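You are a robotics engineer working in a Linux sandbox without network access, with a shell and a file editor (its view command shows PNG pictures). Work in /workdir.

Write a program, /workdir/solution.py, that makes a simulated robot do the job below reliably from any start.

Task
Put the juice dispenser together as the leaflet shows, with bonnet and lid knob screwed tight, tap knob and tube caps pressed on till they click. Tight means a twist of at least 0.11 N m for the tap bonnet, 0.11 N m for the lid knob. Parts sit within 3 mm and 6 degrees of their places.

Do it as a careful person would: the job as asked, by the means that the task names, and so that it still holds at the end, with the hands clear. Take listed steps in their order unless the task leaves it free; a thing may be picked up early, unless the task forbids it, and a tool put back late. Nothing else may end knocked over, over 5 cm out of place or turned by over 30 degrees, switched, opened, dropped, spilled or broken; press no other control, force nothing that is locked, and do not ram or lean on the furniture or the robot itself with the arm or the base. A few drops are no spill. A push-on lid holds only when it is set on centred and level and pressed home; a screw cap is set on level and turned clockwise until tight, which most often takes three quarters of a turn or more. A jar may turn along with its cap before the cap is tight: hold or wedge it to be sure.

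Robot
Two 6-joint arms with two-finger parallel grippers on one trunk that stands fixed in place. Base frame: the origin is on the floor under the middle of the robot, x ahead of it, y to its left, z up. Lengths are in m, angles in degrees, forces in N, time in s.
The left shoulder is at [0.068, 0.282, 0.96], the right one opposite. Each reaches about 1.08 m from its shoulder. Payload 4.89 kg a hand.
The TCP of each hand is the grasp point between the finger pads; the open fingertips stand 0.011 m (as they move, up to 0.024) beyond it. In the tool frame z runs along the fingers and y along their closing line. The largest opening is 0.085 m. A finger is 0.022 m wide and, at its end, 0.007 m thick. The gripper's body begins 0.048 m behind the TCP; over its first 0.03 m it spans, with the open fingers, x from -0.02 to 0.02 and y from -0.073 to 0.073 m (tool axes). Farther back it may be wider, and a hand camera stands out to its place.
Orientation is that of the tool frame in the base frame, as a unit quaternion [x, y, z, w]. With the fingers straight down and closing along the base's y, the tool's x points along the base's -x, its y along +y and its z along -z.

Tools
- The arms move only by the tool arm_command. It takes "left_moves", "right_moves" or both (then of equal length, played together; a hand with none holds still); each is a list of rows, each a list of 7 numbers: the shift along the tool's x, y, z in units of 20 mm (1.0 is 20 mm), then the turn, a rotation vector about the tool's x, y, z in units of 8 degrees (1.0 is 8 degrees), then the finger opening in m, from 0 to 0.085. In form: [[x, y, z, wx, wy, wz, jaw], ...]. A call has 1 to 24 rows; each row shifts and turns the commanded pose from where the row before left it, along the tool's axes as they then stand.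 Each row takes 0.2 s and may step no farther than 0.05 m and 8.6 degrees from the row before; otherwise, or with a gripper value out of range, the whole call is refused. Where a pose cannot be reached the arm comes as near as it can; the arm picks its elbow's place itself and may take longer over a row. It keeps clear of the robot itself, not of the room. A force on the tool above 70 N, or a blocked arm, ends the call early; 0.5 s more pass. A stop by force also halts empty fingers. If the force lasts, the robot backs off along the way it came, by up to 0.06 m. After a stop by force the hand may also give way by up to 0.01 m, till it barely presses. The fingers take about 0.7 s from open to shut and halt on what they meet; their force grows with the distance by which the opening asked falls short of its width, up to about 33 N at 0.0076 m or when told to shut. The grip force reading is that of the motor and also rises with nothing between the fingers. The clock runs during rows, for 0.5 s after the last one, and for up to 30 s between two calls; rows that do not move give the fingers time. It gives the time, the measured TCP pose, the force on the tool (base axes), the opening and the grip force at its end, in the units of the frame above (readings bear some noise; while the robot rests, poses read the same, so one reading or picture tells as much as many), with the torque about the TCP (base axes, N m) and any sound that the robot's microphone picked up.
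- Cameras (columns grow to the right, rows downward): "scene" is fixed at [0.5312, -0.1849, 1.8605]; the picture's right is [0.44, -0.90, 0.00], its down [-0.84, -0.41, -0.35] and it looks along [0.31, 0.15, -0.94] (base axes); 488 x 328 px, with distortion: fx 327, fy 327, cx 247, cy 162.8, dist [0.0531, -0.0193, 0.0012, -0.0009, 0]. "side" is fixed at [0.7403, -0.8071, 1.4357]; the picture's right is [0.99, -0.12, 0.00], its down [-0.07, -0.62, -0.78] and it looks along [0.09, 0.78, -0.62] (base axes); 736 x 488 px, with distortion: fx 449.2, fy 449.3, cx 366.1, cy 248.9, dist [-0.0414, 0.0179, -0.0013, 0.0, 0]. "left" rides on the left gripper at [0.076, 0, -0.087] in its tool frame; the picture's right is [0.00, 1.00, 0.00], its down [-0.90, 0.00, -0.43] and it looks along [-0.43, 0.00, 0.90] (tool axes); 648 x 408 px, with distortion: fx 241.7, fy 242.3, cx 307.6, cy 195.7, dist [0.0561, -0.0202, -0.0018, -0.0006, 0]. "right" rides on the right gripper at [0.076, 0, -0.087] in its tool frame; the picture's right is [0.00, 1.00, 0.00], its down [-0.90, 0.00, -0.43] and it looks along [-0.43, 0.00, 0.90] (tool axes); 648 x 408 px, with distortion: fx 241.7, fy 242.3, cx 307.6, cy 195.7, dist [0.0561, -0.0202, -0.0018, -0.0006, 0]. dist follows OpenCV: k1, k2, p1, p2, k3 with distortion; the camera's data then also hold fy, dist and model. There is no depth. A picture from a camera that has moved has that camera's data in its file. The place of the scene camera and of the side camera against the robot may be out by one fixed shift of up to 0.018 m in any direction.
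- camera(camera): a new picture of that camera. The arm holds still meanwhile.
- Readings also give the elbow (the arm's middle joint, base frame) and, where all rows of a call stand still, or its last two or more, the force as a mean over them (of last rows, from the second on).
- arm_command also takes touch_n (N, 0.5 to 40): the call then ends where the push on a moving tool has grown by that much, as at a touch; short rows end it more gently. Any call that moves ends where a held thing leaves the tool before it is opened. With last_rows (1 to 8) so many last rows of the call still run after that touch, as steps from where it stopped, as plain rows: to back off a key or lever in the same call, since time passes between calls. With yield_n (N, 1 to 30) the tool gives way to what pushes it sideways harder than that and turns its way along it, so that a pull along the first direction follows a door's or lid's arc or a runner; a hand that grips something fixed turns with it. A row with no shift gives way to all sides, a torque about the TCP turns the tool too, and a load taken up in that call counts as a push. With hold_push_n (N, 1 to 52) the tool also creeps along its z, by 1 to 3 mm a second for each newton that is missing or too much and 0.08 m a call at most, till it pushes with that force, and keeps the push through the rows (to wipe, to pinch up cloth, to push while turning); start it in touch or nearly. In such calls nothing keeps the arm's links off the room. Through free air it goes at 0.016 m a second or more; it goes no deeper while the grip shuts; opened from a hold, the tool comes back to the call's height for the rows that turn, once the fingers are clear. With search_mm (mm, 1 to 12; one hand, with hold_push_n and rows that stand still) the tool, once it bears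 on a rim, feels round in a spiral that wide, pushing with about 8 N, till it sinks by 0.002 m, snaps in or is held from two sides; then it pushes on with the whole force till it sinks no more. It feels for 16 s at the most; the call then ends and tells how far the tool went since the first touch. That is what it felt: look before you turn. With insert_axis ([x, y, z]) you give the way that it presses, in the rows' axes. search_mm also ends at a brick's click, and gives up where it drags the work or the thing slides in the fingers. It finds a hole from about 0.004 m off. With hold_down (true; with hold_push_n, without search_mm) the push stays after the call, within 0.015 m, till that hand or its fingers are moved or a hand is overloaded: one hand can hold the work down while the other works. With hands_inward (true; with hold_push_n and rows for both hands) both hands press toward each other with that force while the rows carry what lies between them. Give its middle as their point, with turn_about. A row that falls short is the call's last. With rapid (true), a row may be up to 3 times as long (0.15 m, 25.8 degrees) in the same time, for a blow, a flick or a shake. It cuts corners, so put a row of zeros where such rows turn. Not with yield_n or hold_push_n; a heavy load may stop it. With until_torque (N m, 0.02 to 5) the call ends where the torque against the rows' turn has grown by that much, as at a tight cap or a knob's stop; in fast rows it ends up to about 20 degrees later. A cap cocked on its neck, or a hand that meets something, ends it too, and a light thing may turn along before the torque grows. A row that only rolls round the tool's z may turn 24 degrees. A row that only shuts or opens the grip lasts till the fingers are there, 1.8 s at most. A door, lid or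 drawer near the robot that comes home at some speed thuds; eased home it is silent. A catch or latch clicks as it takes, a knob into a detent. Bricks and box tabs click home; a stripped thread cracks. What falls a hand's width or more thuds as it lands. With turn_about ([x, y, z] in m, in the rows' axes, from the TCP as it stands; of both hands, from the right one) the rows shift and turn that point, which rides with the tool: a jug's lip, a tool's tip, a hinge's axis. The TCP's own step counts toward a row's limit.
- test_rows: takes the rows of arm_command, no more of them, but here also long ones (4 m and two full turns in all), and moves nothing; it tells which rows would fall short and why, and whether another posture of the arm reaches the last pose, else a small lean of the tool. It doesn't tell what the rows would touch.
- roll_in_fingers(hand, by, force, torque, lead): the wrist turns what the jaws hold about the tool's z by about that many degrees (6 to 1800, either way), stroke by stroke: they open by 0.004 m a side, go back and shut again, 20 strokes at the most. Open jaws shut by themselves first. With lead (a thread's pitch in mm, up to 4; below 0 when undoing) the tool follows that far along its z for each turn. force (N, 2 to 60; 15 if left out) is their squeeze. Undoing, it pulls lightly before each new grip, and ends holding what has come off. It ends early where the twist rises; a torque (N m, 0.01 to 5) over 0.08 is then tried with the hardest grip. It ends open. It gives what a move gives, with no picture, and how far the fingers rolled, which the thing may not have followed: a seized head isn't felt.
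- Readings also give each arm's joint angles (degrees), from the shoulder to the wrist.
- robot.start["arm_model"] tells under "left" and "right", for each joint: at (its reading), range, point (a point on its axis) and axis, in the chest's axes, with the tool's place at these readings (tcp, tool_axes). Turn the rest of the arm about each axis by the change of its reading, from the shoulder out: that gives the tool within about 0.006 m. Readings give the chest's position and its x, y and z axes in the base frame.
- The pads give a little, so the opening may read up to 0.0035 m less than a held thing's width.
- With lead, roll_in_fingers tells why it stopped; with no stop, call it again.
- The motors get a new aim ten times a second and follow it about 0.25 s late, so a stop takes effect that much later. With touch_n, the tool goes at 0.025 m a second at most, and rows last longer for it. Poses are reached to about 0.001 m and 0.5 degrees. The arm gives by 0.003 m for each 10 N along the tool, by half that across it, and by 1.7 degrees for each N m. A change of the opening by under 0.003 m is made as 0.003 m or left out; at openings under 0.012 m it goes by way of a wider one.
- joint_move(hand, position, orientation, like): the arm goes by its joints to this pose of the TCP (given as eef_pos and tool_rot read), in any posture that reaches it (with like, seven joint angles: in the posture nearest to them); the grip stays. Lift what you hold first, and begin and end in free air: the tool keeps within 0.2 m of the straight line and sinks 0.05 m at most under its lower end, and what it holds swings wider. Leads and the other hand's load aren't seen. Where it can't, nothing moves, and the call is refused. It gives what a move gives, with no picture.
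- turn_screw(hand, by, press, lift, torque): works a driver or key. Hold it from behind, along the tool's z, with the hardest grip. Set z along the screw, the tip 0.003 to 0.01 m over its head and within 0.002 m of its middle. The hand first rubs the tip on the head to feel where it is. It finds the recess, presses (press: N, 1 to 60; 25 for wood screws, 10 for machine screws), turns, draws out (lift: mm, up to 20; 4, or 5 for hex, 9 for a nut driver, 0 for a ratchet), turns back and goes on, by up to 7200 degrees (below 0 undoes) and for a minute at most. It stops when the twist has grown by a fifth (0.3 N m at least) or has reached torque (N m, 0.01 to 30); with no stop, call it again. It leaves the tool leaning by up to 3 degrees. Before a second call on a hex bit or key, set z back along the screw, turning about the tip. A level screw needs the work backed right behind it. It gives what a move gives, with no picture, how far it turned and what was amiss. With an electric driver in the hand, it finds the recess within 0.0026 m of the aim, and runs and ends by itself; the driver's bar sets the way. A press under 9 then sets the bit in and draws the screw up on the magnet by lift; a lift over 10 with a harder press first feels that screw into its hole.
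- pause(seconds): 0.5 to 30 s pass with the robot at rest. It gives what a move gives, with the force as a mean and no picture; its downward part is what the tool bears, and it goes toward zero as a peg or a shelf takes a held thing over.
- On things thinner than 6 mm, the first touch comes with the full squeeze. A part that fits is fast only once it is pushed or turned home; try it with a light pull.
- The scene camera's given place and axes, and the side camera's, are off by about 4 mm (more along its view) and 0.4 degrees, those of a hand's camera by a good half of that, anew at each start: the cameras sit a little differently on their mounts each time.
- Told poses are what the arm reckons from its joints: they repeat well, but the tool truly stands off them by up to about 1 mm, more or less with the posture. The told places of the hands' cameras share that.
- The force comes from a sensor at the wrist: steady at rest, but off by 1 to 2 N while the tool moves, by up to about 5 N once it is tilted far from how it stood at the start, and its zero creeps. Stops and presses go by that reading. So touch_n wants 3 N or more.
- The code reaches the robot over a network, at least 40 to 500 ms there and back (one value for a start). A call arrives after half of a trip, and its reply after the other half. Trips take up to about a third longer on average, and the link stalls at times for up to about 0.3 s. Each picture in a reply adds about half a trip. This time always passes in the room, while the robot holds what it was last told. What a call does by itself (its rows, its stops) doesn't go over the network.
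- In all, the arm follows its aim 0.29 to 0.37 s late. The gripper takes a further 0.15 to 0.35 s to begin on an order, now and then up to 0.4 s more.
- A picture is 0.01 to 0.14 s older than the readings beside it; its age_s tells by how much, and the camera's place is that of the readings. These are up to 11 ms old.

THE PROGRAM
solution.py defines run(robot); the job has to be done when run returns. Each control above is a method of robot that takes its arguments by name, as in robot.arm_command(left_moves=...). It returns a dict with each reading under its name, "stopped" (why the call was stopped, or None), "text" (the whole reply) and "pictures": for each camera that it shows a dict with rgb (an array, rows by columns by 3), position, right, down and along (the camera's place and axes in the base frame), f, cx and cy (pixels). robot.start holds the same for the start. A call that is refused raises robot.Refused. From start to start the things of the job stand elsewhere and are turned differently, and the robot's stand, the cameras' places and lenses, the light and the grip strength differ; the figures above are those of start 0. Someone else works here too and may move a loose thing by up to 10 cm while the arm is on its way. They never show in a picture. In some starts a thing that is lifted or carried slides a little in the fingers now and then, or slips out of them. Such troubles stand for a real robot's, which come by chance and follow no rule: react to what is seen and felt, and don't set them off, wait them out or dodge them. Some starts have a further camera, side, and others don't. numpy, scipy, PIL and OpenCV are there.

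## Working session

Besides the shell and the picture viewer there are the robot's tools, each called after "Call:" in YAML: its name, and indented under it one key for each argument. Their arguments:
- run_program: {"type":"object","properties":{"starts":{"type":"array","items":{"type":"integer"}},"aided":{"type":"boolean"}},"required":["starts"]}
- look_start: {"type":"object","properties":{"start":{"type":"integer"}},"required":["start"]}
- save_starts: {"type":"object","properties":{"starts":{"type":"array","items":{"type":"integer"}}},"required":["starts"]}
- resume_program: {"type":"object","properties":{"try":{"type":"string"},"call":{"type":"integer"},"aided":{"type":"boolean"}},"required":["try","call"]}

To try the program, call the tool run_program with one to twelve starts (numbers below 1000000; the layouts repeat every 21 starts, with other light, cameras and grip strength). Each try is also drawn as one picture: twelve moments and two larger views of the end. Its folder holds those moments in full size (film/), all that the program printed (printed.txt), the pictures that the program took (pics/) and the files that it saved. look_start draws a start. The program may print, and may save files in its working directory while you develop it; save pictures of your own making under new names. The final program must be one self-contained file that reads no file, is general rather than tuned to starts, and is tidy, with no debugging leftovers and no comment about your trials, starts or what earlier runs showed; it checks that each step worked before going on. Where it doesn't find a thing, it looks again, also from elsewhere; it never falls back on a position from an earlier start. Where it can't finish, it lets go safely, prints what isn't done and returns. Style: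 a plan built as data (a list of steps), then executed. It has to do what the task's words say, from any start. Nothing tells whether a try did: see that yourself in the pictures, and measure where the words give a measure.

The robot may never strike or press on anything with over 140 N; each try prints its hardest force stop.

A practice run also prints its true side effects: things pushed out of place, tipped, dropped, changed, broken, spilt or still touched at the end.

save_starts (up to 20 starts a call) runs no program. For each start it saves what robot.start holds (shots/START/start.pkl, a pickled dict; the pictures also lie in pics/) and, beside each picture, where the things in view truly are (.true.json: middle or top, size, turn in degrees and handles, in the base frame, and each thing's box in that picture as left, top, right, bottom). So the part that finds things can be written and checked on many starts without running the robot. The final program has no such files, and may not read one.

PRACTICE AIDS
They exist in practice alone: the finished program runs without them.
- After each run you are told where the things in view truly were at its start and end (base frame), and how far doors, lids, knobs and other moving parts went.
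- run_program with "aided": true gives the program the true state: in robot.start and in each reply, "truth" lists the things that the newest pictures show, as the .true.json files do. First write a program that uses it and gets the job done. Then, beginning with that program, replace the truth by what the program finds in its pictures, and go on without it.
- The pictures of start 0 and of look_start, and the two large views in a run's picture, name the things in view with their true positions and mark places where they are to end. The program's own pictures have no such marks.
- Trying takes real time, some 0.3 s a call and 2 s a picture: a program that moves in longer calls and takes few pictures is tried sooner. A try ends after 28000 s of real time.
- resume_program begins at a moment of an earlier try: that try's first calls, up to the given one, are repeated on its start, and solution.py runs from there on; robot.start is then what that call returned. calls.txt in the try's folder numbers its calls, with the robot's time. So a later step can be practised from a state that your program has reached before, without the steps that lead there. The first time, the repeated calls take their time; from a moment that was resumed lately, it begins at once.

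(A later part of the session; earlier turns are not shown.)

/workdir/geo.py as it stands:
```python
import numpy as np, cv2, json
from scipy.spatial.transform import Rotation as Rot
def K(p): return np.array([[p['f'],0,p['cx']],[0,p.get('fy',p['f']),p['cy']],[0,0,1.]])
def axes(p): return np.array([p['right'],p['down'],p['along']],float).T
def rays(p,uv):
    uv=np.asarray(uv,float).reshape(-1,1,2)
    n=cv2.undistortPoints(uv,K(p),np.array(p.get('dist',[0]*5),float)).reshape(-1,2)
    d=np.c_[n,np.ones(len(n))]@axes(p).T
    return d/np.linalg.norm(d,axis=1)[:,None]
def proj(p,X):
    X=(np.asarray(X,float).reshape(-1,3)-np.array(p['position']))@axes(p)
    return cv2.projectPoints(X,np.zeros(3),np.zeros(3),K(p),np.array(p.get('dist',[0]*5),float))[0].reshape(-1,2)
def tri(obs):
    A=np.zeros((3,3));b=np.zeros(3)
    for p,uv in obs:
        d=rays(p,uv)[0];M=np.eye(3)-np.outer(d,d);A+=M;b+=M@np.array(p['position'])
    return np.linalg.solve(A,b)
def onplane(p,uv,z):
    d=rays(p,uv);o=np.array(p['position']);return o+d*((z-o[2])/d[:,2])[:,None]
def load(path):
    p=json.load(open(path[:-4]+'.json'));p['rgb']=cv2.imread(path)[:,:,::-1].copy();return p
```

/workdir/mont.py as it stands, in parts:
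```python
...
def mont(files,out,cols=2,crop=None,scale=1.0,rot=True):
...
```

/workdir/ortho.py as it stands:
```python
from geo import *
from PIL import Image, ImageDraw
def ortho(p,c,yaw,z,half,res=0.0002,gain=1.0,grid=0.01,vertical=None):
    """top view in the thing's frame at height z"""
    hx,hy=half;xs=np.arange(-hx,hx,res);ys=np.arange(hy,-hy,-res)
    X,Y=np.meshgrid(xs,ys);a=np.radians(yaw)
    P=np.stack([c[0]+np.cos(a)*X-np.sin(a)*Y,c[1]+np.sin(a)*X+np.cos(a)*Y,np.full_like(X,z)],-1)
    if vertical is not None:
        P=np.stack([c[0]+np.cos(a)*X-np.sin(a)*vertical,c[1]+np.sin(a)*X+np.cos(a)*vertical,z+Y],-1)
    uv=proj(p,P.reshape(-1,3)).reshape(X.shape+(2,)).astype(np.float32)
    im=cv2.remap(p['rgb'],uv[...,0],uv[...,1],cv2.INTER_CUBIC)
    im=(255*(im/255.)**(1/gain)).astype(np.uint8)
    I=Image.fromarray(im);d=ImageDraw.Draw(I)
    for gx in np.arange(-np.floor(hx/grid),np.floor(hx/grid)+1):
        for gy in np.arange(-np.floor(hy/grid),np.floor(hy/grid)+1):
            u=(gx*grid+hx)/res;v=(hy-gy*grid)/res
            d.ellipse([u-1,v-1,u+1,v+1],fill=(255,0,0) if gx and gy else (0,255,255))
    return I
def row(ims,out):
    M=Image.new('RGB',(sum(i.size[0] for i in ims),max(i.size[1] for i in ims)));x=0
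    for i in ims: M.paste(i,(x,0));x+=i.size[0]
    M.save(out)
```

View /workdir/v/a.png

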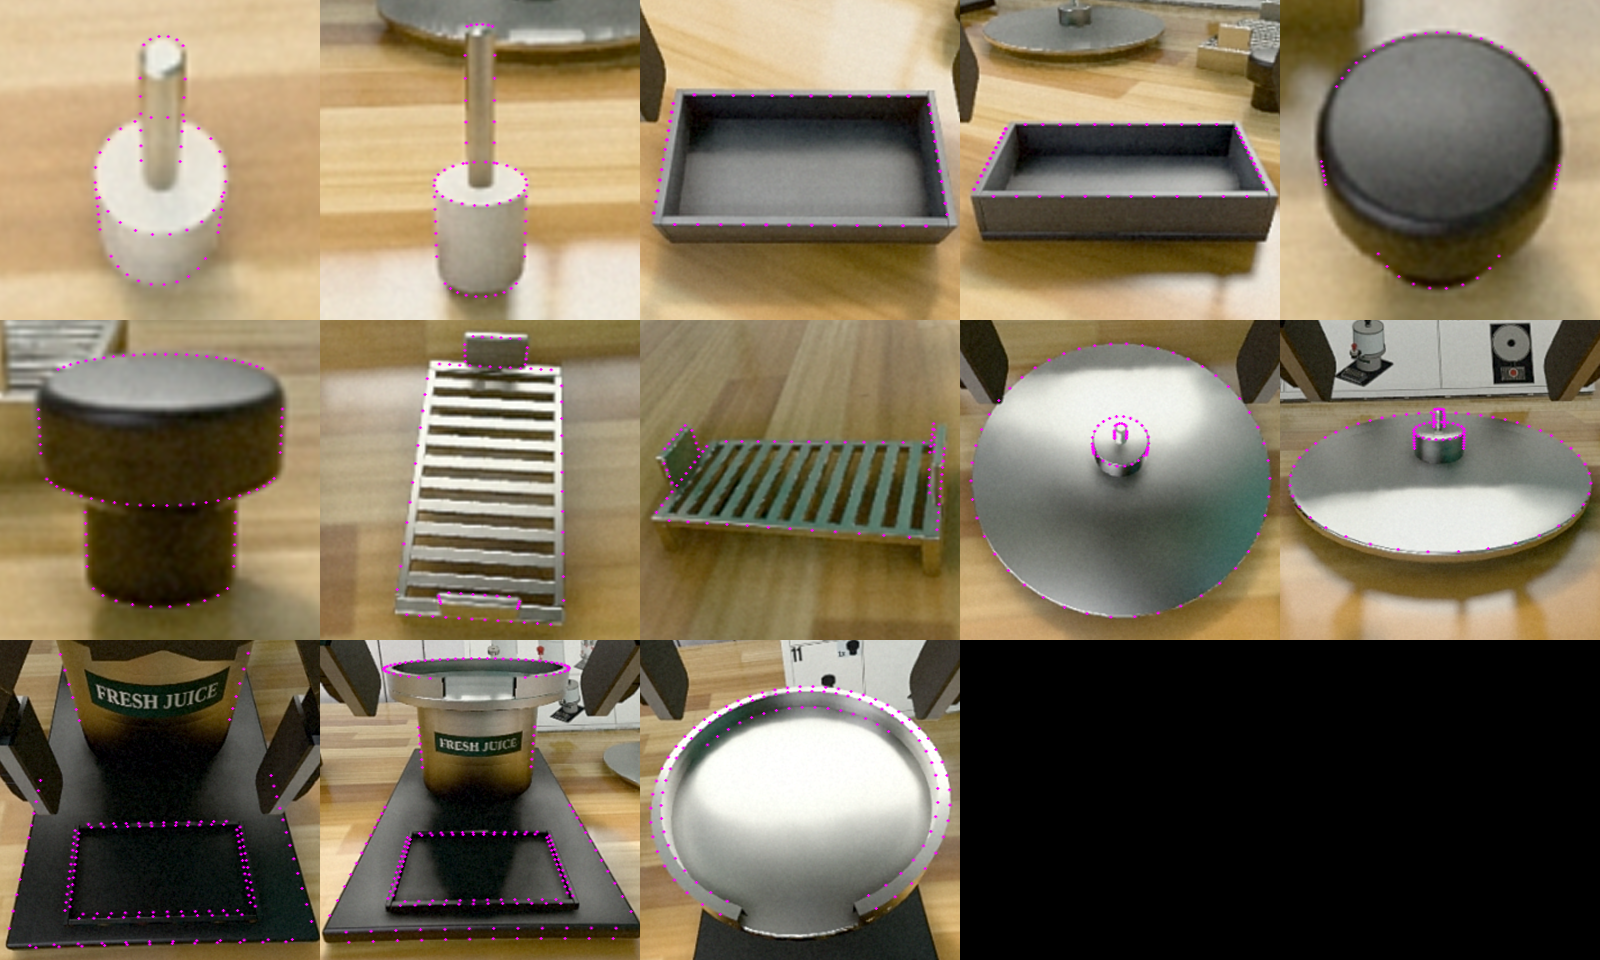

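```bash
cd /workdir && python3 - <<'E'
from geo import *
import glob
from PIL import Image
fs=[f for f in sorted(glob.glob('runs/005*/pics/*_right.png'))]
A=np.array([cv2.imread(f)[:,:,::-1] for f in fs]).astype(np.float32)
m=np.median(A,0);m=(255*(m/255)**.6).astype(np.uint8)
s=5;x0,y0=120,215
im=cv2.resize(m[y0:408,x0:270],None,fx=s,fy=s,interpolation=cv2.INTER_CUBIC)
p=load(fs[1]);p.update(position=np.array([0.076,0,-0.087])+np.array([[0,1,0],[-0.9022,0,-0.4313],[-0.4313,0,0.9022]]).T@[.00145,-.00079,-.00086])
R=np.array([[0,1,0],[-0.9022,0,-0.4313],[-0.4313,0,0.9022]]).T@Rot.from_rotvec([-.27,-.21,.37],degrees=True).as_matrix()
p['right'],p['down'],p['along']=R.T
def draw(im,x0,sg):
  for x in(-.011,.011):
    for y in(.0426,.0496):
        for z in(.011,-.0265):
            u=(proj(p,[x,sg*y,z])[0]-[x0,y0]+.5)*s-.5
            cv2.circle(im,(int(u[0]),int(u[1])),3,(255,0,0),-1)
draw(im,x0,-1)
im2=cv2.resize(m[y0:408,345:495],None,fx=s,fy=s,interpolation=cv2.INTER_CUBIC);draw(im2,345,1)
Image.fromarray(np.hstack([im,im2])).save('v/a.png')
E
```

```text
(no output)
```

View /workdir/v/a.png

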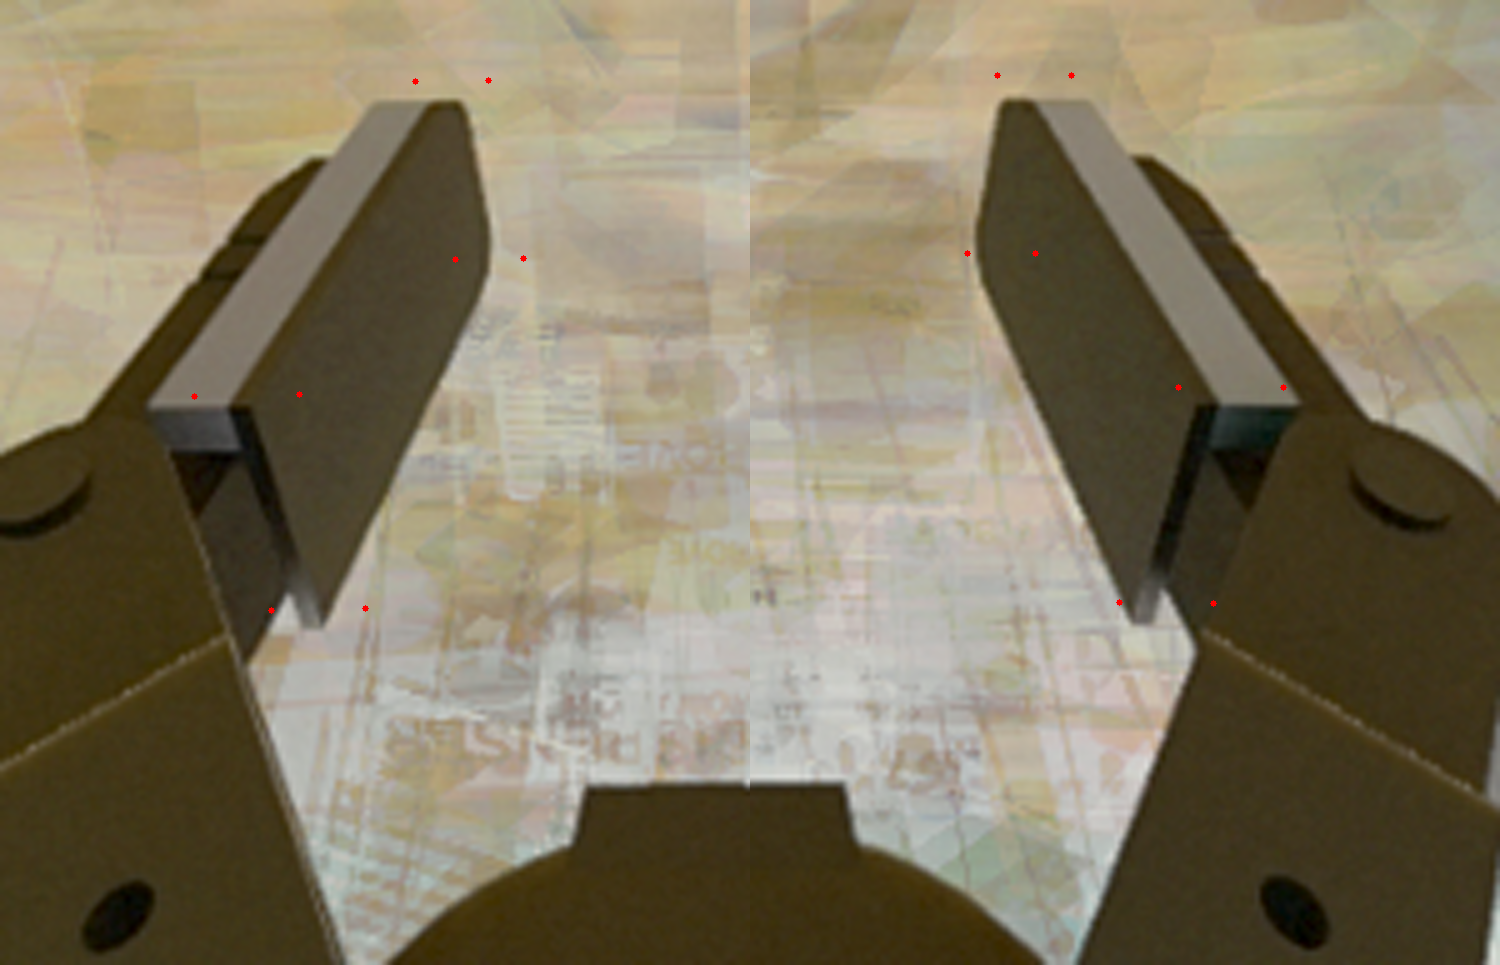

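```bash
cd /workdir && python3 - <<'E'
from geo import *
import pickle
np.set_printoptions(precision=2,suppress=True,linewidth=200)
ref=None;out=[]
for s in range(40):
  d=pickle.load(open(f'shots/{s}/start.pkl','rb'))
  for h in('left','right'):
    p=d['pictures'][h];R=Rot.from_quat(d[h+'_tool_rot']).as_matrix()
    c=R.T@(p['position']-d[h+'_eef_pos'])*1000;A=R.T@axes(p)
    e=Rot.from_matrix(np.array([[0,1,0],[-0.9022,0,-0.4313],[-0.4313,0,0.9022]])@A).as_rotvec(degrees=True)
    g=np.log(p['rgb'].astype(np.float32).mean(2)+20)
    g=cv2.GaussianBlur(g,(0,0),1);g=np.hypot(cv2.Sobel(g,5,1,0),cv2.Sobel(g,5,0,1))
    if ref is None: ref=g
    sh=[]
    for x0,x1,y0,y1 in((150,225,230,345),(385,460,230,345),(200,400,365,395)):
        r=cv2.matchTemplate(g[y0-12:y1+12,x0-15:x1+15],ref[y0:y1,x0:x1],cv2.TM_CCOEFF_NORMED);_,m,_,l=cv2.minMaxLoc(r);sh+=[l[0]-15,l[1]-12]
    out.append(np.r_[c,e,sh])
    if s<8: print(s,h,c,e,sh,p['cx'],p['cy'],p['f'],p['dist'])
out=np.array(out);print(out.mean(0));print(out.std(0));print(np.corrcoef(out.T)[:6,6:])
E
```

```text
0 left [ 76.32  -0.05 -87.95] [ 0.08  0.04 -0.05] [0, 0, 0, 0, 0, 0] 307.6 195.7 241.7 [ 0.06 -0.02 -0.   -0.    0.  ]
0 right [ 74.6    0.23 -86.3 ] [0.   0.03 0.01] [4, -3, -1, -6, 3, -9] 307.6 195.7 241.7 [ 0.06 -0.02 -0.   -0.    0.  ]
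1 left [ 76.    -0.18 -88.  ] [-0.01 -0.04 -0.06] [0, 5, -1, 3, -1, 6] 307.6 195.7 241.7 [ 0.06 -0.02 -0.   -0.    0.  ]
1 right [ 74.8    0.45 -86.5 ] [-0.04 -0.03 -0.01] [5, -10, -6, -10, 15, 12] 307.6 195.7 241.7 [ 0.06 -0.02 -0.   -0.    0.  ]
2 left [ 76.   -0.1 -88.1] [-0.01 -0.    0.01] [7, -4, 2, -6, 7, -12] 307.6 195.7 241.7 [ 0.06 -0.02 -0.   -0.    0.  ]
2 right [ 74.63   0.4  -86.55] [-0.01  0.04 -0.04] [14, 0, 4, -6, -13, -12] 307.6 195.7 241.7 [ 0.06 -0.02 -0.   -0.    0.  ]
3 left [ 76.4  -0.1 -87.9] [ 0.07 -0.05 -0.02] [14, -4, 2, -2, -5, -3] 307.6 195.7 241.7 [ 0.06 -0.02 -0.   -0.    0.  ]
3 right [ 74.9    0.42 -86.2 ] [ 0.06 -0.07  0.02] [12, -3, 2, -2, -7, 0] 307.6 195.7 241.7 [ 0.06 -0.02 -0.   -0.    0.  ]
4 left [ 76.22  -0.15 -88.25] [ 0.07  0.05 -0.06] [9, -3, 2, -6, -12, 1] 307.6 195.7 241.7 [ 0.06 -0.02 -0.   -0.    0.  ]
4 right [ 74.7   0.2 -86.5] [ 0.09  0.   -0.07] [9, 3, 5, -2, 12, -7] 307.6 195.7 241.7 [ 0.06 -0.02 -0.   -0.    0.  ]
5 left [ 76.2  -0.2 -88.2] [ 0.05 -0.05  0.04] [9, -1, 2, -6, -5, -12] 307.6 195.7 241.7 [ 0.06 -0.02 -0.   -0.    0.  ]
5 right [ 74.6   0.  -86.3] [ 0.1  -0.06  0.03] [13, -12, -1, -12, 8, 11] 307.6 195.7 241.7 [ 0.06 -0.02 -0.   -0.    0.  ]
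6 left [ 76.38  -0.3  -88.25] [ 0.01 -0.06  0.04] [14, 2, 7, -12, -15, -8] 307.6 195.7 241.7 [ 0.06 -0.02 -0.   -0.    0.  ]
6 right [ 74.5   0.  -86.2] [ 0.06 -0.05  0.09] [13, 5, 3, -3, 14, -12] 307.6 195.7 241.7 [ 0.06 -0.02 -0.   -0.    0.  ]
7 left [ 75.82   0.05 -87.95] [ 0.19 -0.    0.  ] [10, -6, 0, -9, -12, -10] 307.6 195.7 241.7 [ 0.06 -0.02 -0.   -0.    0.  ]
7 right [ 74.7    0.22 -86.4 ] [0.15 0.01 0.01] [10, 0, -1, -2, -11, 1] 307.6 195.7 241.7 [ 0.06 -0.02 -0.   -0.    0.  ]
[ 75.37   0.05 -87.25   0.05  -0.    -0.01   9.45  -1.5    1.2   -5.54  -2.49  -5.92]
[ 0.8   0.2   0.83  0.06  0.06  0.05  4.04  4.21  4.03  3.31 10.83  5.91]
[[ 0.02  0.1   0.19  0.03 -0.14  0.01]
 [ 0.02 -0.18 -0.12  0.01  0.16 -0.08]
 [-0.01 -0.11 -0.2   0.    0.18  0.03]
 [ 0.04  0.05 -0.05  0.14 -0.09 -0.02]
 [ 0.03  0.09  0.13 -0.05 -0.04  0.07]
 [-0.14 -0.31 -0.13 -0.14 -0.09  0.07]]
```

```bash
cd /workdir && python3 - <<'E'
from geo import *
import glob
from PIL import Image, ImageDraw
fs=[f for f in sorted(glob.glob('runs/005*/pics/*_right.png'))]
A=np.array([cv2.imread(f)[:,:,::-1] for f in fs]).astype(np.float32)
m=np.median(A,0);m=(255*(m/255)**.5).astype(np.uint8)
s=5;x0,y0=0,225
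I=Image.fromarray(cv2.resize(m[y0:408,x0:320],None,fx=s,fy=s,interpolation=cv2.INTER_CUBIC));d=ImageDraw.Draw(I)
for x in range(0,320,20):
    for y in range(240,408,20):
        u,v=(x-x0+.5)*s-.5,(y-y0+.5)*s-.5;d.ellipse([u-1.5,v-1.5,u+1.5,v+1.5],fill='red')
        if y==240:d.text((u,v-14),str(x),fill='red')
        if x==0:d.text((u+4,v),str(y),fill='red')
I.save('v/a.png')
E
```

```text
(no output)
```

View /workdir/v/a.png

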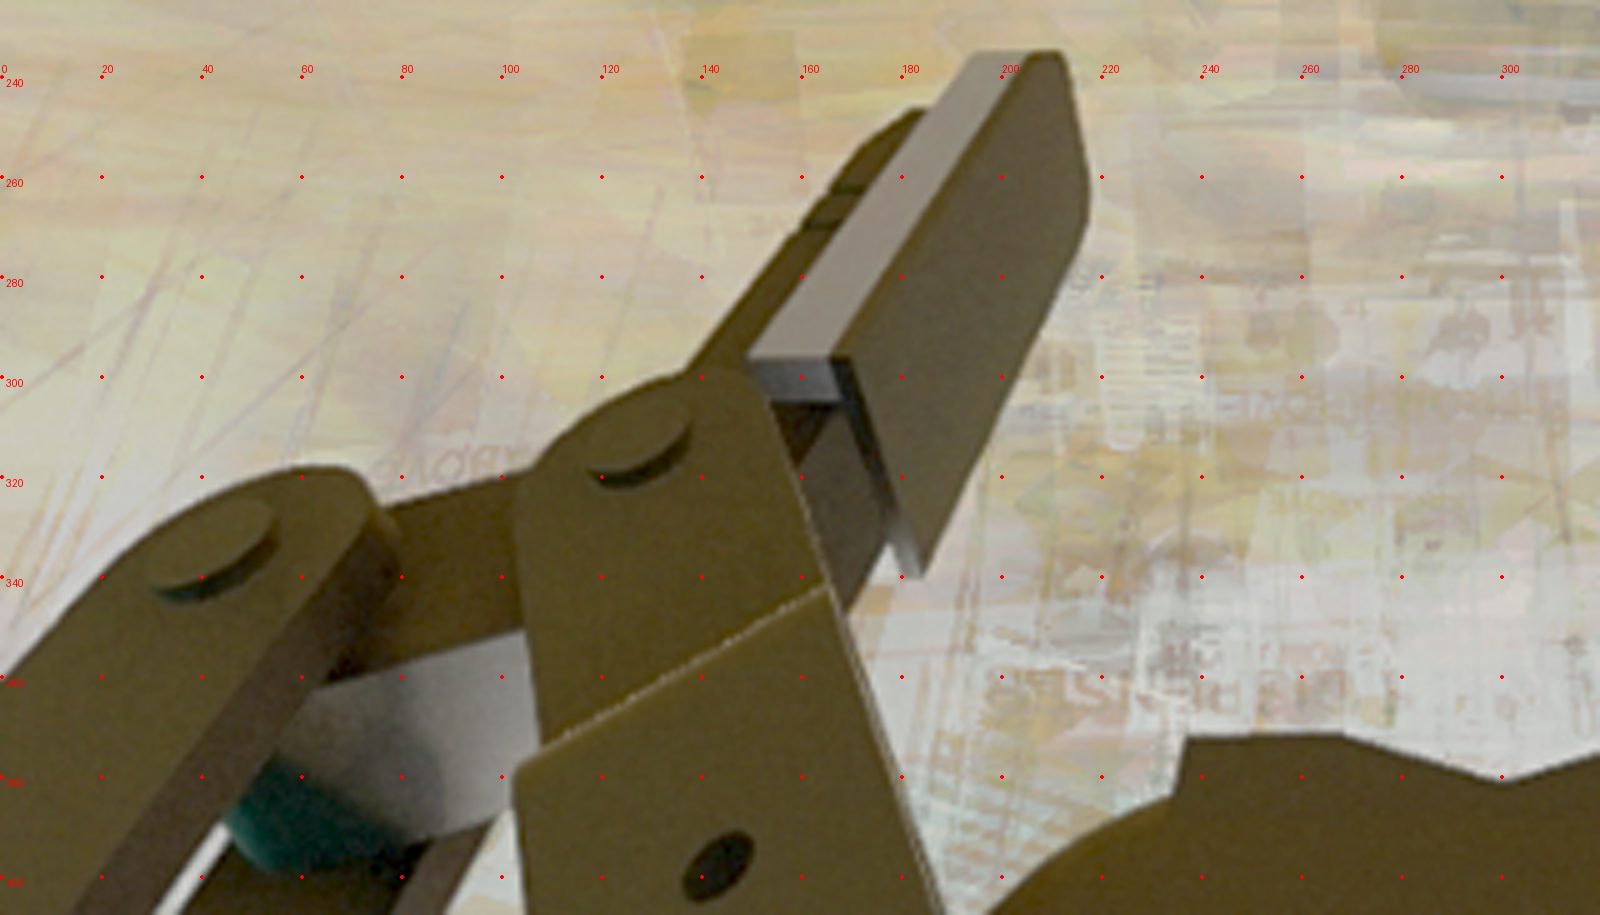

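```bash
cd /workdir && python3 - <<'E'
from ortho import *
ims=[]
for s in (8,2,1,4,16,15):
    p=load(f'shots/{s}/pics/000_scene.png')
    I=ortho(p,(0.75,0),-90,0.74,(1.05,0.75),0.004,1.2,0.1)
    ImageDraw.Draw(I).text((3,3),str(s),fill='yellow');ims.append(I)
row(ims[:3],'v/a.png');row(ims[3:],'v/b.png')
ims=[Image.open(f'shots/{s}/pics/000_side.png').resize((525,348)) for s in(8,2,1)];row(ims,'v/c.png')
M=np.vstack([np.array(Image.open(f'v/{k}.png')) for k in 'abc']);Image.fromarray(M).save('v/a.png')
E
```

```text
(no output)
```

View /workdir/v/a.png

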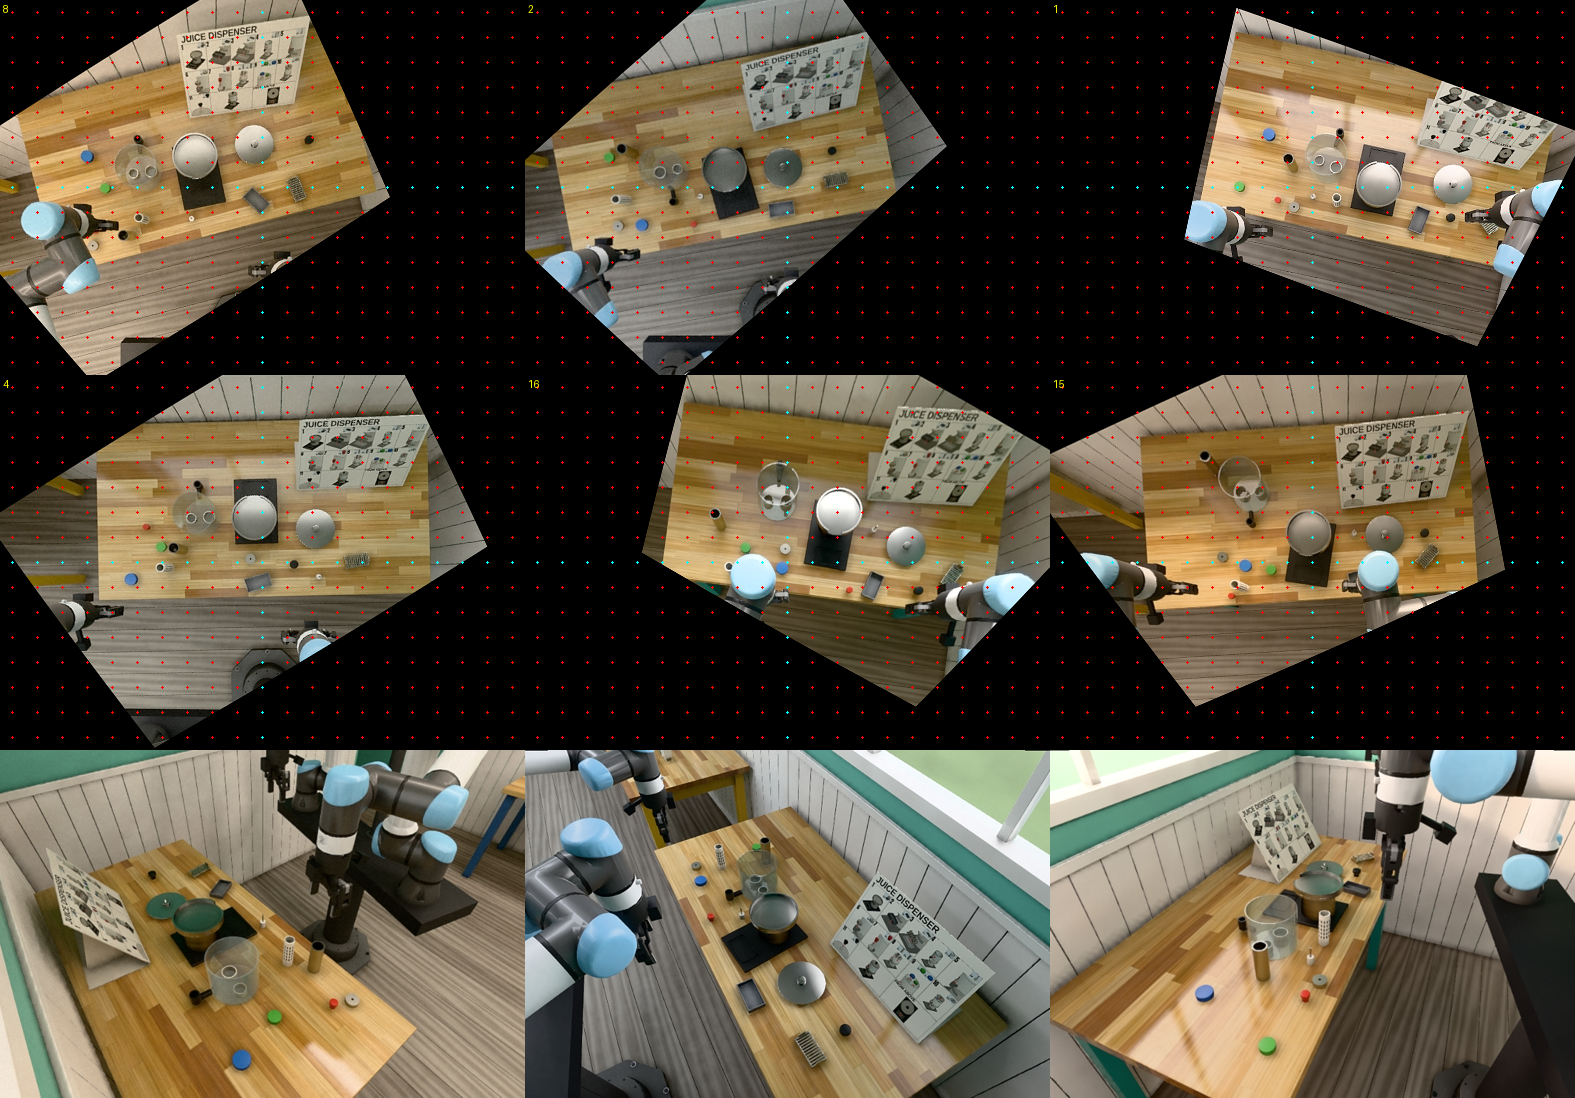

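```bash
cd /workdir && python3 - <<'E'
from ortho import *
ims=[]
for s,z in ((5,0),(7,0),(18,0)):
    p=load(f'shots/{s}/pics/000_scene.png')
    I=ortho(p,(0.75,-0.3),-90,z,(1.05,0.9),0.004,1.4,0.1)
    ImageDraw.Draw(I).text((3,3),str(s),fill='yellow');ims.append(I)
row(ims,'v/a.png')
import pickle
ims=[]
for s in range(40):
    d=pickle.load(open(f'shots/{s}/start.pkl','rb'))
    acc=0;cnt=0
    for c in('scene','left','right'):
        p=d['pictures'][c]
        X,Y=np.meshgrid(np.arange(1.5,0.3,-.01),np.arange(1.1,-1.1,-.01),indexing='ij')
        P=np.c_[X.ravel(),Y.ravel(),np.full(X.size,.74)];uv=proj(p,P).reshape(X.shape+(2,)).astype(np.float32)
        C=(P-p['position'])@axes(p);ok=(np.hypot(C[:,0],C[:,1])<1.7*C[:,2]).reshape(X.shape)
        im=cv2.remap(cv2.blur(p['rgb'],(3,3)),uv[...,0],uv[...,1],cv2.INTER_LINEAR).astype(np.float32)+4
        r,g,b=np.log(im).transpose(2,0,1)
        w=(r-b>0.5)&(g-b>0.25)&(r-g>-0.02)&(im[...,0]>50)&ok
        acc=acc+w*(1.5 if c=='scene' else 1)
    ims.append((acc*72).astype(np.uint8))
M=np.vstack([np.hstack(ims[i*8:i*8+7]) for i in range(5)])
A=Image.open('v/a.png');B=Image.new('RGB',(1575,450+600));B.paste(A,(0,0));B.paste(Image.fromarray(M),(0,450));B.save('v/a.png')
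E
```

```text
(no output)
```

View /workdir/v/a.png

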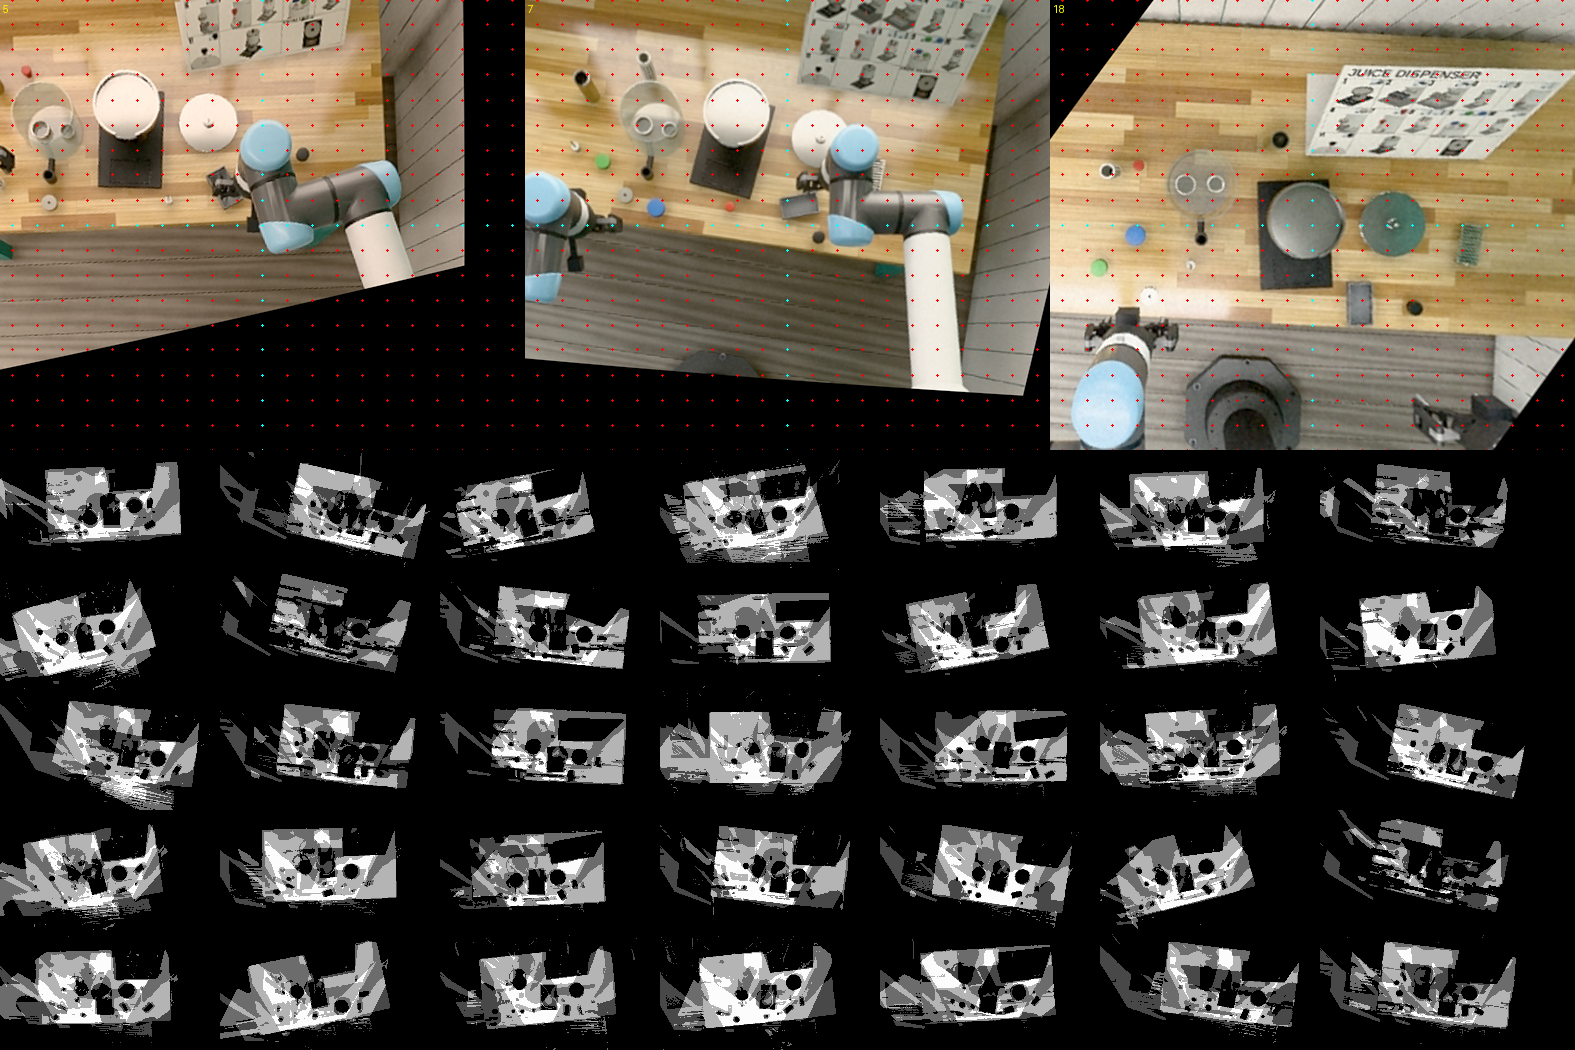

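```bash
cd /workdir && mkdir -p src
cat > src/a_core.py <<'E'
"""Assembles the juice dispenser as its leaflet shows.

Lengths are in metres and angles in degrees; the shapes of the parts alone are given in millimetres.
"""
from dataclasses import dataclass
from itertools import product

import cv2
import numpy as np
from scipy.optimize import least_squares
from scipy.spatial.transform import Rotation

MM = 0.001
UP = np.array([0.0, 0.0, 1.0])
TABLE_Z = 0.74
TABLE_HALF = np.array([0.35, 0.665])


class Trouble(Exception):
    """A step did not go as it should."""


# ---------------------------------------------------------------- poses

def rot(vector):
    """Rotation matrix of a rotation vector in degrees."""
    return Rotation.from_rotvec(np.array(vector, float), degrees=True).as_matrix()


def rotvec(matrix):
    return Rotation.from_matrix(matrix).as_rotvec(degrees=True)


def wrap(angle, period=360.0):
    return (angle + period / 2) % period - period / 2


def bearing(vector):
    return float(np.degrees(np.arctan2(vector[1], vector[0])))


def heading(angle):
    return np.array([np.cos(np.radians(angle)), np.sin(np.radians(angle)), 0.0])


def norm(vector, axis=-1):
    return np.linalg.norm(vector, axis=axis)


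class Pose:
    """A rigid transform; `@` chains it with another or applies it to points."""

    def __init__(self, p=(0.0, 0.0, 0.0), R=None):
        self.p = np.array(p, float)
        self.R = np.eye(3) if R is None else R

    def __matmul__(self, other):
        if isinstance(other, Pose):
            return Pose(self @ other.p, self.R @ other.R)
        return np.asarray(other, float) @ self.R.T + self.p

    def inv(self):
        return Pose(-self.p @ self.R, self.R.T)

    def shifted(self, shift):
        return Pose(self.p + shift, self.R)

    def raised(self, height):
        return self.shifted(height * UP)

    def turned(self, angle, centre=None):
        """Turned about the vertical through `centre`."""
        centre = self.p if centre is None else centre
        turn = rot(angle * UP)
        return Pose(centre + turn @ (self.p - centre), turn @ self.R)

    @property
    def yaw(self):
        return bearing((self.R[0, 0] + self.R[1, 1], self.R[1, 0] - self.R[0, 1]))

    @property
    def tilt(self):
        return float(np.degrees(np.arccos(np.clip(self.R[2, 2], -1, 1))))


def upright(x, y, z, yaw=0.0):
    return Pose((x, y, z), rot(yaw * UP))


DOWN = np.diag([-1.0, 1.0, -1.0])


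def tool_rot(yaw, lean=0.0):
    """Fingers down, the camera looking toward `yaw`, the fingers leaning that way by `lean`."""
    return rot(yaw * UP) @ rot((0, -lean, 0)) @ DOWN


def tool_yaw(pose):
    return Pose(R=pose.R @ DOWN).yaw


def between(a, b, step, turn, long_way=False):
    """Poses from a (left out) to b. The turn about the vertical is kept apart, so a load stays level."""
    yaw_a, yaw_b = tool_yaw(a), tool_yaw(b)
    spin = wrap(yaw_b - yaw_a)
    if long_way:
        spin -= 360 * np.sign(spin)
    lean_a, lean_b = rot(-yaw_a * UP) @ a.R, rot(-yaw_b * UP) @ b.R
    swing = rotvec(lean_b @ lean_a.T)
    count = int(max(1, np.ceil(norm(b.p - a.p) / step), np.ceil(np.hypot(spin, norm(swing)) / turn)))
    t = np.arange(1, count + 1)[:, None] / count
    turns = rot((yaw_a + t * spin) * UP) @ rot(t * swing) @ lean_a
    return [Pose(p, R) for p, R in zip(a.p + t * (b.p - a.p), turns)]


# ---------------------------------------------------------------- the arms' build

UPPER_ARM, FOREARM, WRIST_LINK, WRIST_OFFSET, TOOL_LENGTH = 0.425, 0.392, 0.1, 0.134, 0.242
OPEN = 0.085


def arm_base(side):
    return np.array([0.06, 0.42 * side, 0.96])


def posture(side, poses):
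    """Inverse kinematics with the elbow up.

    Gives for each pose the reach to spare, the last two joint angles and balls (x, y, z, radius) round the links.
    """
    p, R = np.array([q.p for q in poses]), np.array([q.R for q in poses])
    base, z = arm_base(side), R[:, :, 2]
    wrist = p - TOOL_LENGTH * z - base
    radius = np.maximum(norm(wrist[:, :2]), 0.2)
    phi = np.arctan2(wrist[:, 1], wrist[:, 0]) + side * np.arcsin(WRIST_OFFSET / radius)
    out = np.c_[np.cos(phi), np.sin(phi), 0 * phi]
    across = np.cross(UP, out)
    link = np.cross(z, across)
    bend = np.degrees(np.arctan2(norm(link), -side * (z * across).sum(1)))
    link /= np.maximum(norm(link), 1e-6)[:, None]
    roll = np.degrees(np.arctan2((np.cross(link, R[:, :, 0]) * z).sum(1), -(link * R[:, :, 0]).sum(1)))
    inner = wrist - WRIST_LINK * link
    ahead, above = (inner * out).sum(1), inner[:, 2]
    span = np.hypot(ahead, above)
    cosine = (UPPER_ARM ** 2 + span ** 2 - FOREARM ** 2) / (2 * UPPER_ARM * span)
    lift = np.arctan2(above, ahead) + np.arccos(np.clip(cosine, -1, 1))
    elbow = UPPER_ARM * (np.cos(lift)[:, None] * out + np.sin(lift)[:, None] * UP)
    fore = inner + side * 0.127 * across
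    chain = [(wrist, 0.055), ((wrist + inner) / 2, 0.048), (inner, 0.055), (inner - 0.02 * link, 0.055),
             ((inner + fore) / 2, 0.048), (fore + side * 0.01 * across, 0.058), (elbow, 0.075),
             (elbow - side * 0.13 * across, 0.075)]
    chain += [(fore + t * (elbow - fore), 0.047) for t in np.linspace(0.15, 0.85, 6)]
    balls = np.stack([np.c_[base + at, np.full(len(p), r)] for at, r in chain], 1)
    return UPPER_ARM + FOREARM - span, bend, roll, balls


def tip_reach(opening):
    """How far the fingertips stand beyond the TCP."""
    return np.sqrt(0.0575 ** 2 - (opening / 2 - 0.0057) ** 2) - 0.033


def hand_balls(opening):
    """Balls (x, y, z, radius) round the hand and its camera, in the tool frame."""
    w, tip = opening / 2 / MM, tip_reach(opening) / MM
    quarter = [(7.5, w + 3.5, tip - 4, 4), (7.5, w + 3.5, tip - 15, 4), (7.5, w + 3.5, tip - 28, 4),
               (2, w + 9, tip - 18, 6), (2, w + 10, tip - 33, 8), (8, w + 25.5, tip - 51, 7.5),
               (12, w + 7.5, tip - 44.5, 8), (8, (w + 85) / 2, (tip - 120) / 2, 8),
               (7, 60, -70, 9), (7, 60, -85, 9), (6, 40, -80, 14), (10, 18, -88, 20)]
    balls = [(a * x, b * y, z, r) for x, y, z, r in quarter for a in (-1, 1) for b in (-1, 1)]
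    balls += [(0, 0, -118, 41), (0, 0, -150, 43), (0, 0, -190, 45), (81, 0, -98, 32), (52, 0, -120, 22)]
    return np.array(balls, float) * MM


E
cat > src/c_vision.py <<'E'
# ---------------------------------------------------------------- pictures

# Straight stretches of the open hand's outline as its camera sees them (tool frame, mm; mirrored in y).
HAND_OUTLINE = np.array([
    [-11, 42.6, 4, -11, 42.6, -24]])

# What the hand hides of its own camera's picture (pixels; mirrored about the middle column).
HAND_SHADOW = np.array([[-330, 350], [-262, 305], [-205, 298], [-170, 280], [-122, 222], [-80, 222], [-74, 275],
                        [-108, 348], [-100, 362], [0, 358], [0, 420], [-330, 420]])


class View:
    """A picture with its camera; `mount` corrects the camera's told pose."""

    def __init__(self, picture, mount=None, opening=None):
        self.told = Pose(picture["position"], np.array([picture[k] for k in ("right", "down", "along")], float).T)
        self.pose = self.told if mount is None else self.told @ mount
        self.focal = np.array([picture["f"], picture.get("fy", picture["f"])])
        self.centre = np.array([picture["cx"], picture["cy"]])
        self.dist = np.array(picture.get("dist", np.zeros(5)), float)
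        self.rgb = np.asarray(picture["rgb"])[:, :, :3].astype(np.float32)
        self.tone = cv2.GaussianBlur(np.log(self.rgb + 25), (0, 0), 0.7)
        self.clear = np.zeros(self.rgb.shape[:2], np.uint8)
        self.clear[3:-3, 3:-3] = 1
        if opening is not None:
            self.mask_hand(opening)

    def mask_hand(self, opening):
        for sign in (-1, 1):
            for shut in np.linspace(0, OPEN - opening, 2):
                shadow = HAND_SHADOW + (shut * 1050, -shut * 200)
                shadow[:, 0] = sign * np.minimum(shadow[:, 0], 0) * (1.04 if sign > 0 else 1) + self.centre[0]
                if shut == OPEN - opening:
                    cv2.fillPoly(self.clear, [shadow.astype(np.int32)], 0)

    def project(self, points, pose=None):
        """Pixels of points in the base frame; far outside the picture for what is not before the lens."""
        pose = pose or self.pose
        local = (points - pose.p) @ pose.R
        depth = np.maximum(local[..., 2], 1e-3)
        x, y = local[..., 0] / depth, local[..., 1] / depth
        r2 = np.minimum(x * x + y * y, 3.0)
        k1, k2, p1, p2, k3 = self.dist
        radial = 1 + r2 * (k1 + r2 * (k2 + r2 * k3))
        xy = np.stack([x * radial + 2 * p1 * x * y + p2 * (r2 + 2 * x * x),
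                       y * radial + p1 * (r2 + 2 * y * y) + 2 * p2 * x * y], -1)
        return np.clip(xy * self.focal + self.centre, -2000, 2000)

    def sample(self, image, pixels, how=cv2.INTER_LINEAR):
        grid = pixels.astype(np.float32).reshape(-1, pixels.shape[-2], 2)
        return cv2.remap(image, grid, None, how).reshape(pixels.shape[:-1] + image.shape[2:])

    def sees(self, pixels):
        return self.sample(self.clear, pixels, cv2.INTER_NEAREST) > 0


def yellowness(tone):
    return (tone[..., 0] + tone[..., 1]) / 2 - tone[..., 2]


def find_table(views):
    """The table top's pose: where its outline has wood inside and none outside."""
    cell = 0.01
    xs, ys = np.arange(0.1, 1.9, cell), np.arange(-1.5, 1.5, cell)
    grid = np.stack(np.meshgrid(xs, ys, [TABLE_Z], indexing="ij"), -1)[:, :, 0]
    slope = np.zeros(grid.shape[:2] + (2,), np.float32)
    for view in views:
        pixels = view.project(grid)
        wood = cv2.GaussianBlur(yellowness(view.sample(view.tone, pixels)), (0, 0), 1.0)
        seen = cv2.erode(view.sees(pixels).astype(np.uint8), np.ones((7, 7), np.uint8))
        slope += np.tanh(np.stack(np.gradient(wood), -1) / 0.08) * seen[..., None]
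    best = (-np.inf, None)
    for yaw in np.arange(-25, 25.1, 1.0):
        stamp = np.zeros((171, 171, 2), np.float32)
        for axis, sign in product((0, 1), (-1, 1)):
            edge = np.zeros((int(2 * TABLE_HALF[1 - axis] / cell), 3))
            edge[:, axis] = sign * TABLE_HALF[axis]
            edge[:, 1 - axis] = np.linspace(-1, 1, len(edge)) * TABLE_HALF[1 - axis]
            turn = rot(yaw * UP)
            i, j = np.round((edge @ turn.T)[:, :2] / cell).astype(int).T + 85
            stamp[i, j] = -sign * turn[:2, axis]
        score = sum(cv2.filter2D(slope[..., k], -1, stamp[..., k], borderType=cv2.BORDER_CONSTANT) for k in (0, 1))
        i, j = np.unravel_index(score.argmax(), score.shape)
        if score[i, j] > best[0]:
            best = (score[i, j], upright(xs[i], ys[j], TABLE_Z, yaw))
    return best[1]


E
python3 - <<'E'
import pickle,time
exec(open('src/a_core.py').read()+open('src/c_vision.py').read())
for s in range(21):
  o=[]
  for k in (s,s+21):
    if k>39: continue
    d=pickle.load(open(f'shots/{k}/start.pkl','rb'));t=time.time()
    T=find_table([View(p,None,OPEN if c in('left','right') else None) for c,p in d['pictures'].items() if c!='side'])
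    o+=[T.p[:2].round(2),round(T.yaw)]
  print(s,*o,round(time.time()-t,2))
E
```

```text
0 [ 0.98 -0.03] 3 [ 0.95 -0.01] 3 0.45
1 [ 0.89 -0.26] -12 [ 0.89 -0.26] -12 0.47
2 [0.9  0.26] 11 [0.89 0.27] 11 0.46
3 [0.92 0.17] 9 [0.92 0.18] 9 0.62
4 [0.96 0.  ] 1 [0.95 0.01] 1 0.6
5 [0.91 0.14] 2 [0.91 0.13] 3 0.63
6 [ 0.93 -0.08] -8 [ 0.92 -0.1 ] -6 0.46
7 [ 0.92 -0.12] -9 [ 0.91 -0.11] -9 0.63
8 [0.9  0.27] 15 [0.91 0.27] 14 0.58
9 [ 0.97 -0.08] -14 [ 0.96 -0.08] -12 0.5
10 [ 0.93 -0.1 ] -6 [ 0.93 -0.1 ] -7 0.45
11 [0.92 0.06] 2 [0.93 0.07] 1 0.45
12 [0.93 0.13] 11 [0.92 0.13] 11 0.53
13 [0.94 0.04] 6 [0.93 0.03] 6 0.63
14 [0.94 0.03] 6 [0.94 0.03] 6 0.66
15 [0.95 0.02] 4 [0.96 0.03] 4 0.65
16 [ 0.95 -0.19] -8 [ 0.95 -0.2 ] -7 0.51
17 [ 0.94 -0.15] -7 [ 0.94 -0.15] -8 0.75
18 [ 0.94 -0.08] -3 [ 0.93 -0.07] -3 0.53
19 [ 0.93 -0.05] 0 0.61
20 [ 0.93 -0.1 ] 0 0.62
```

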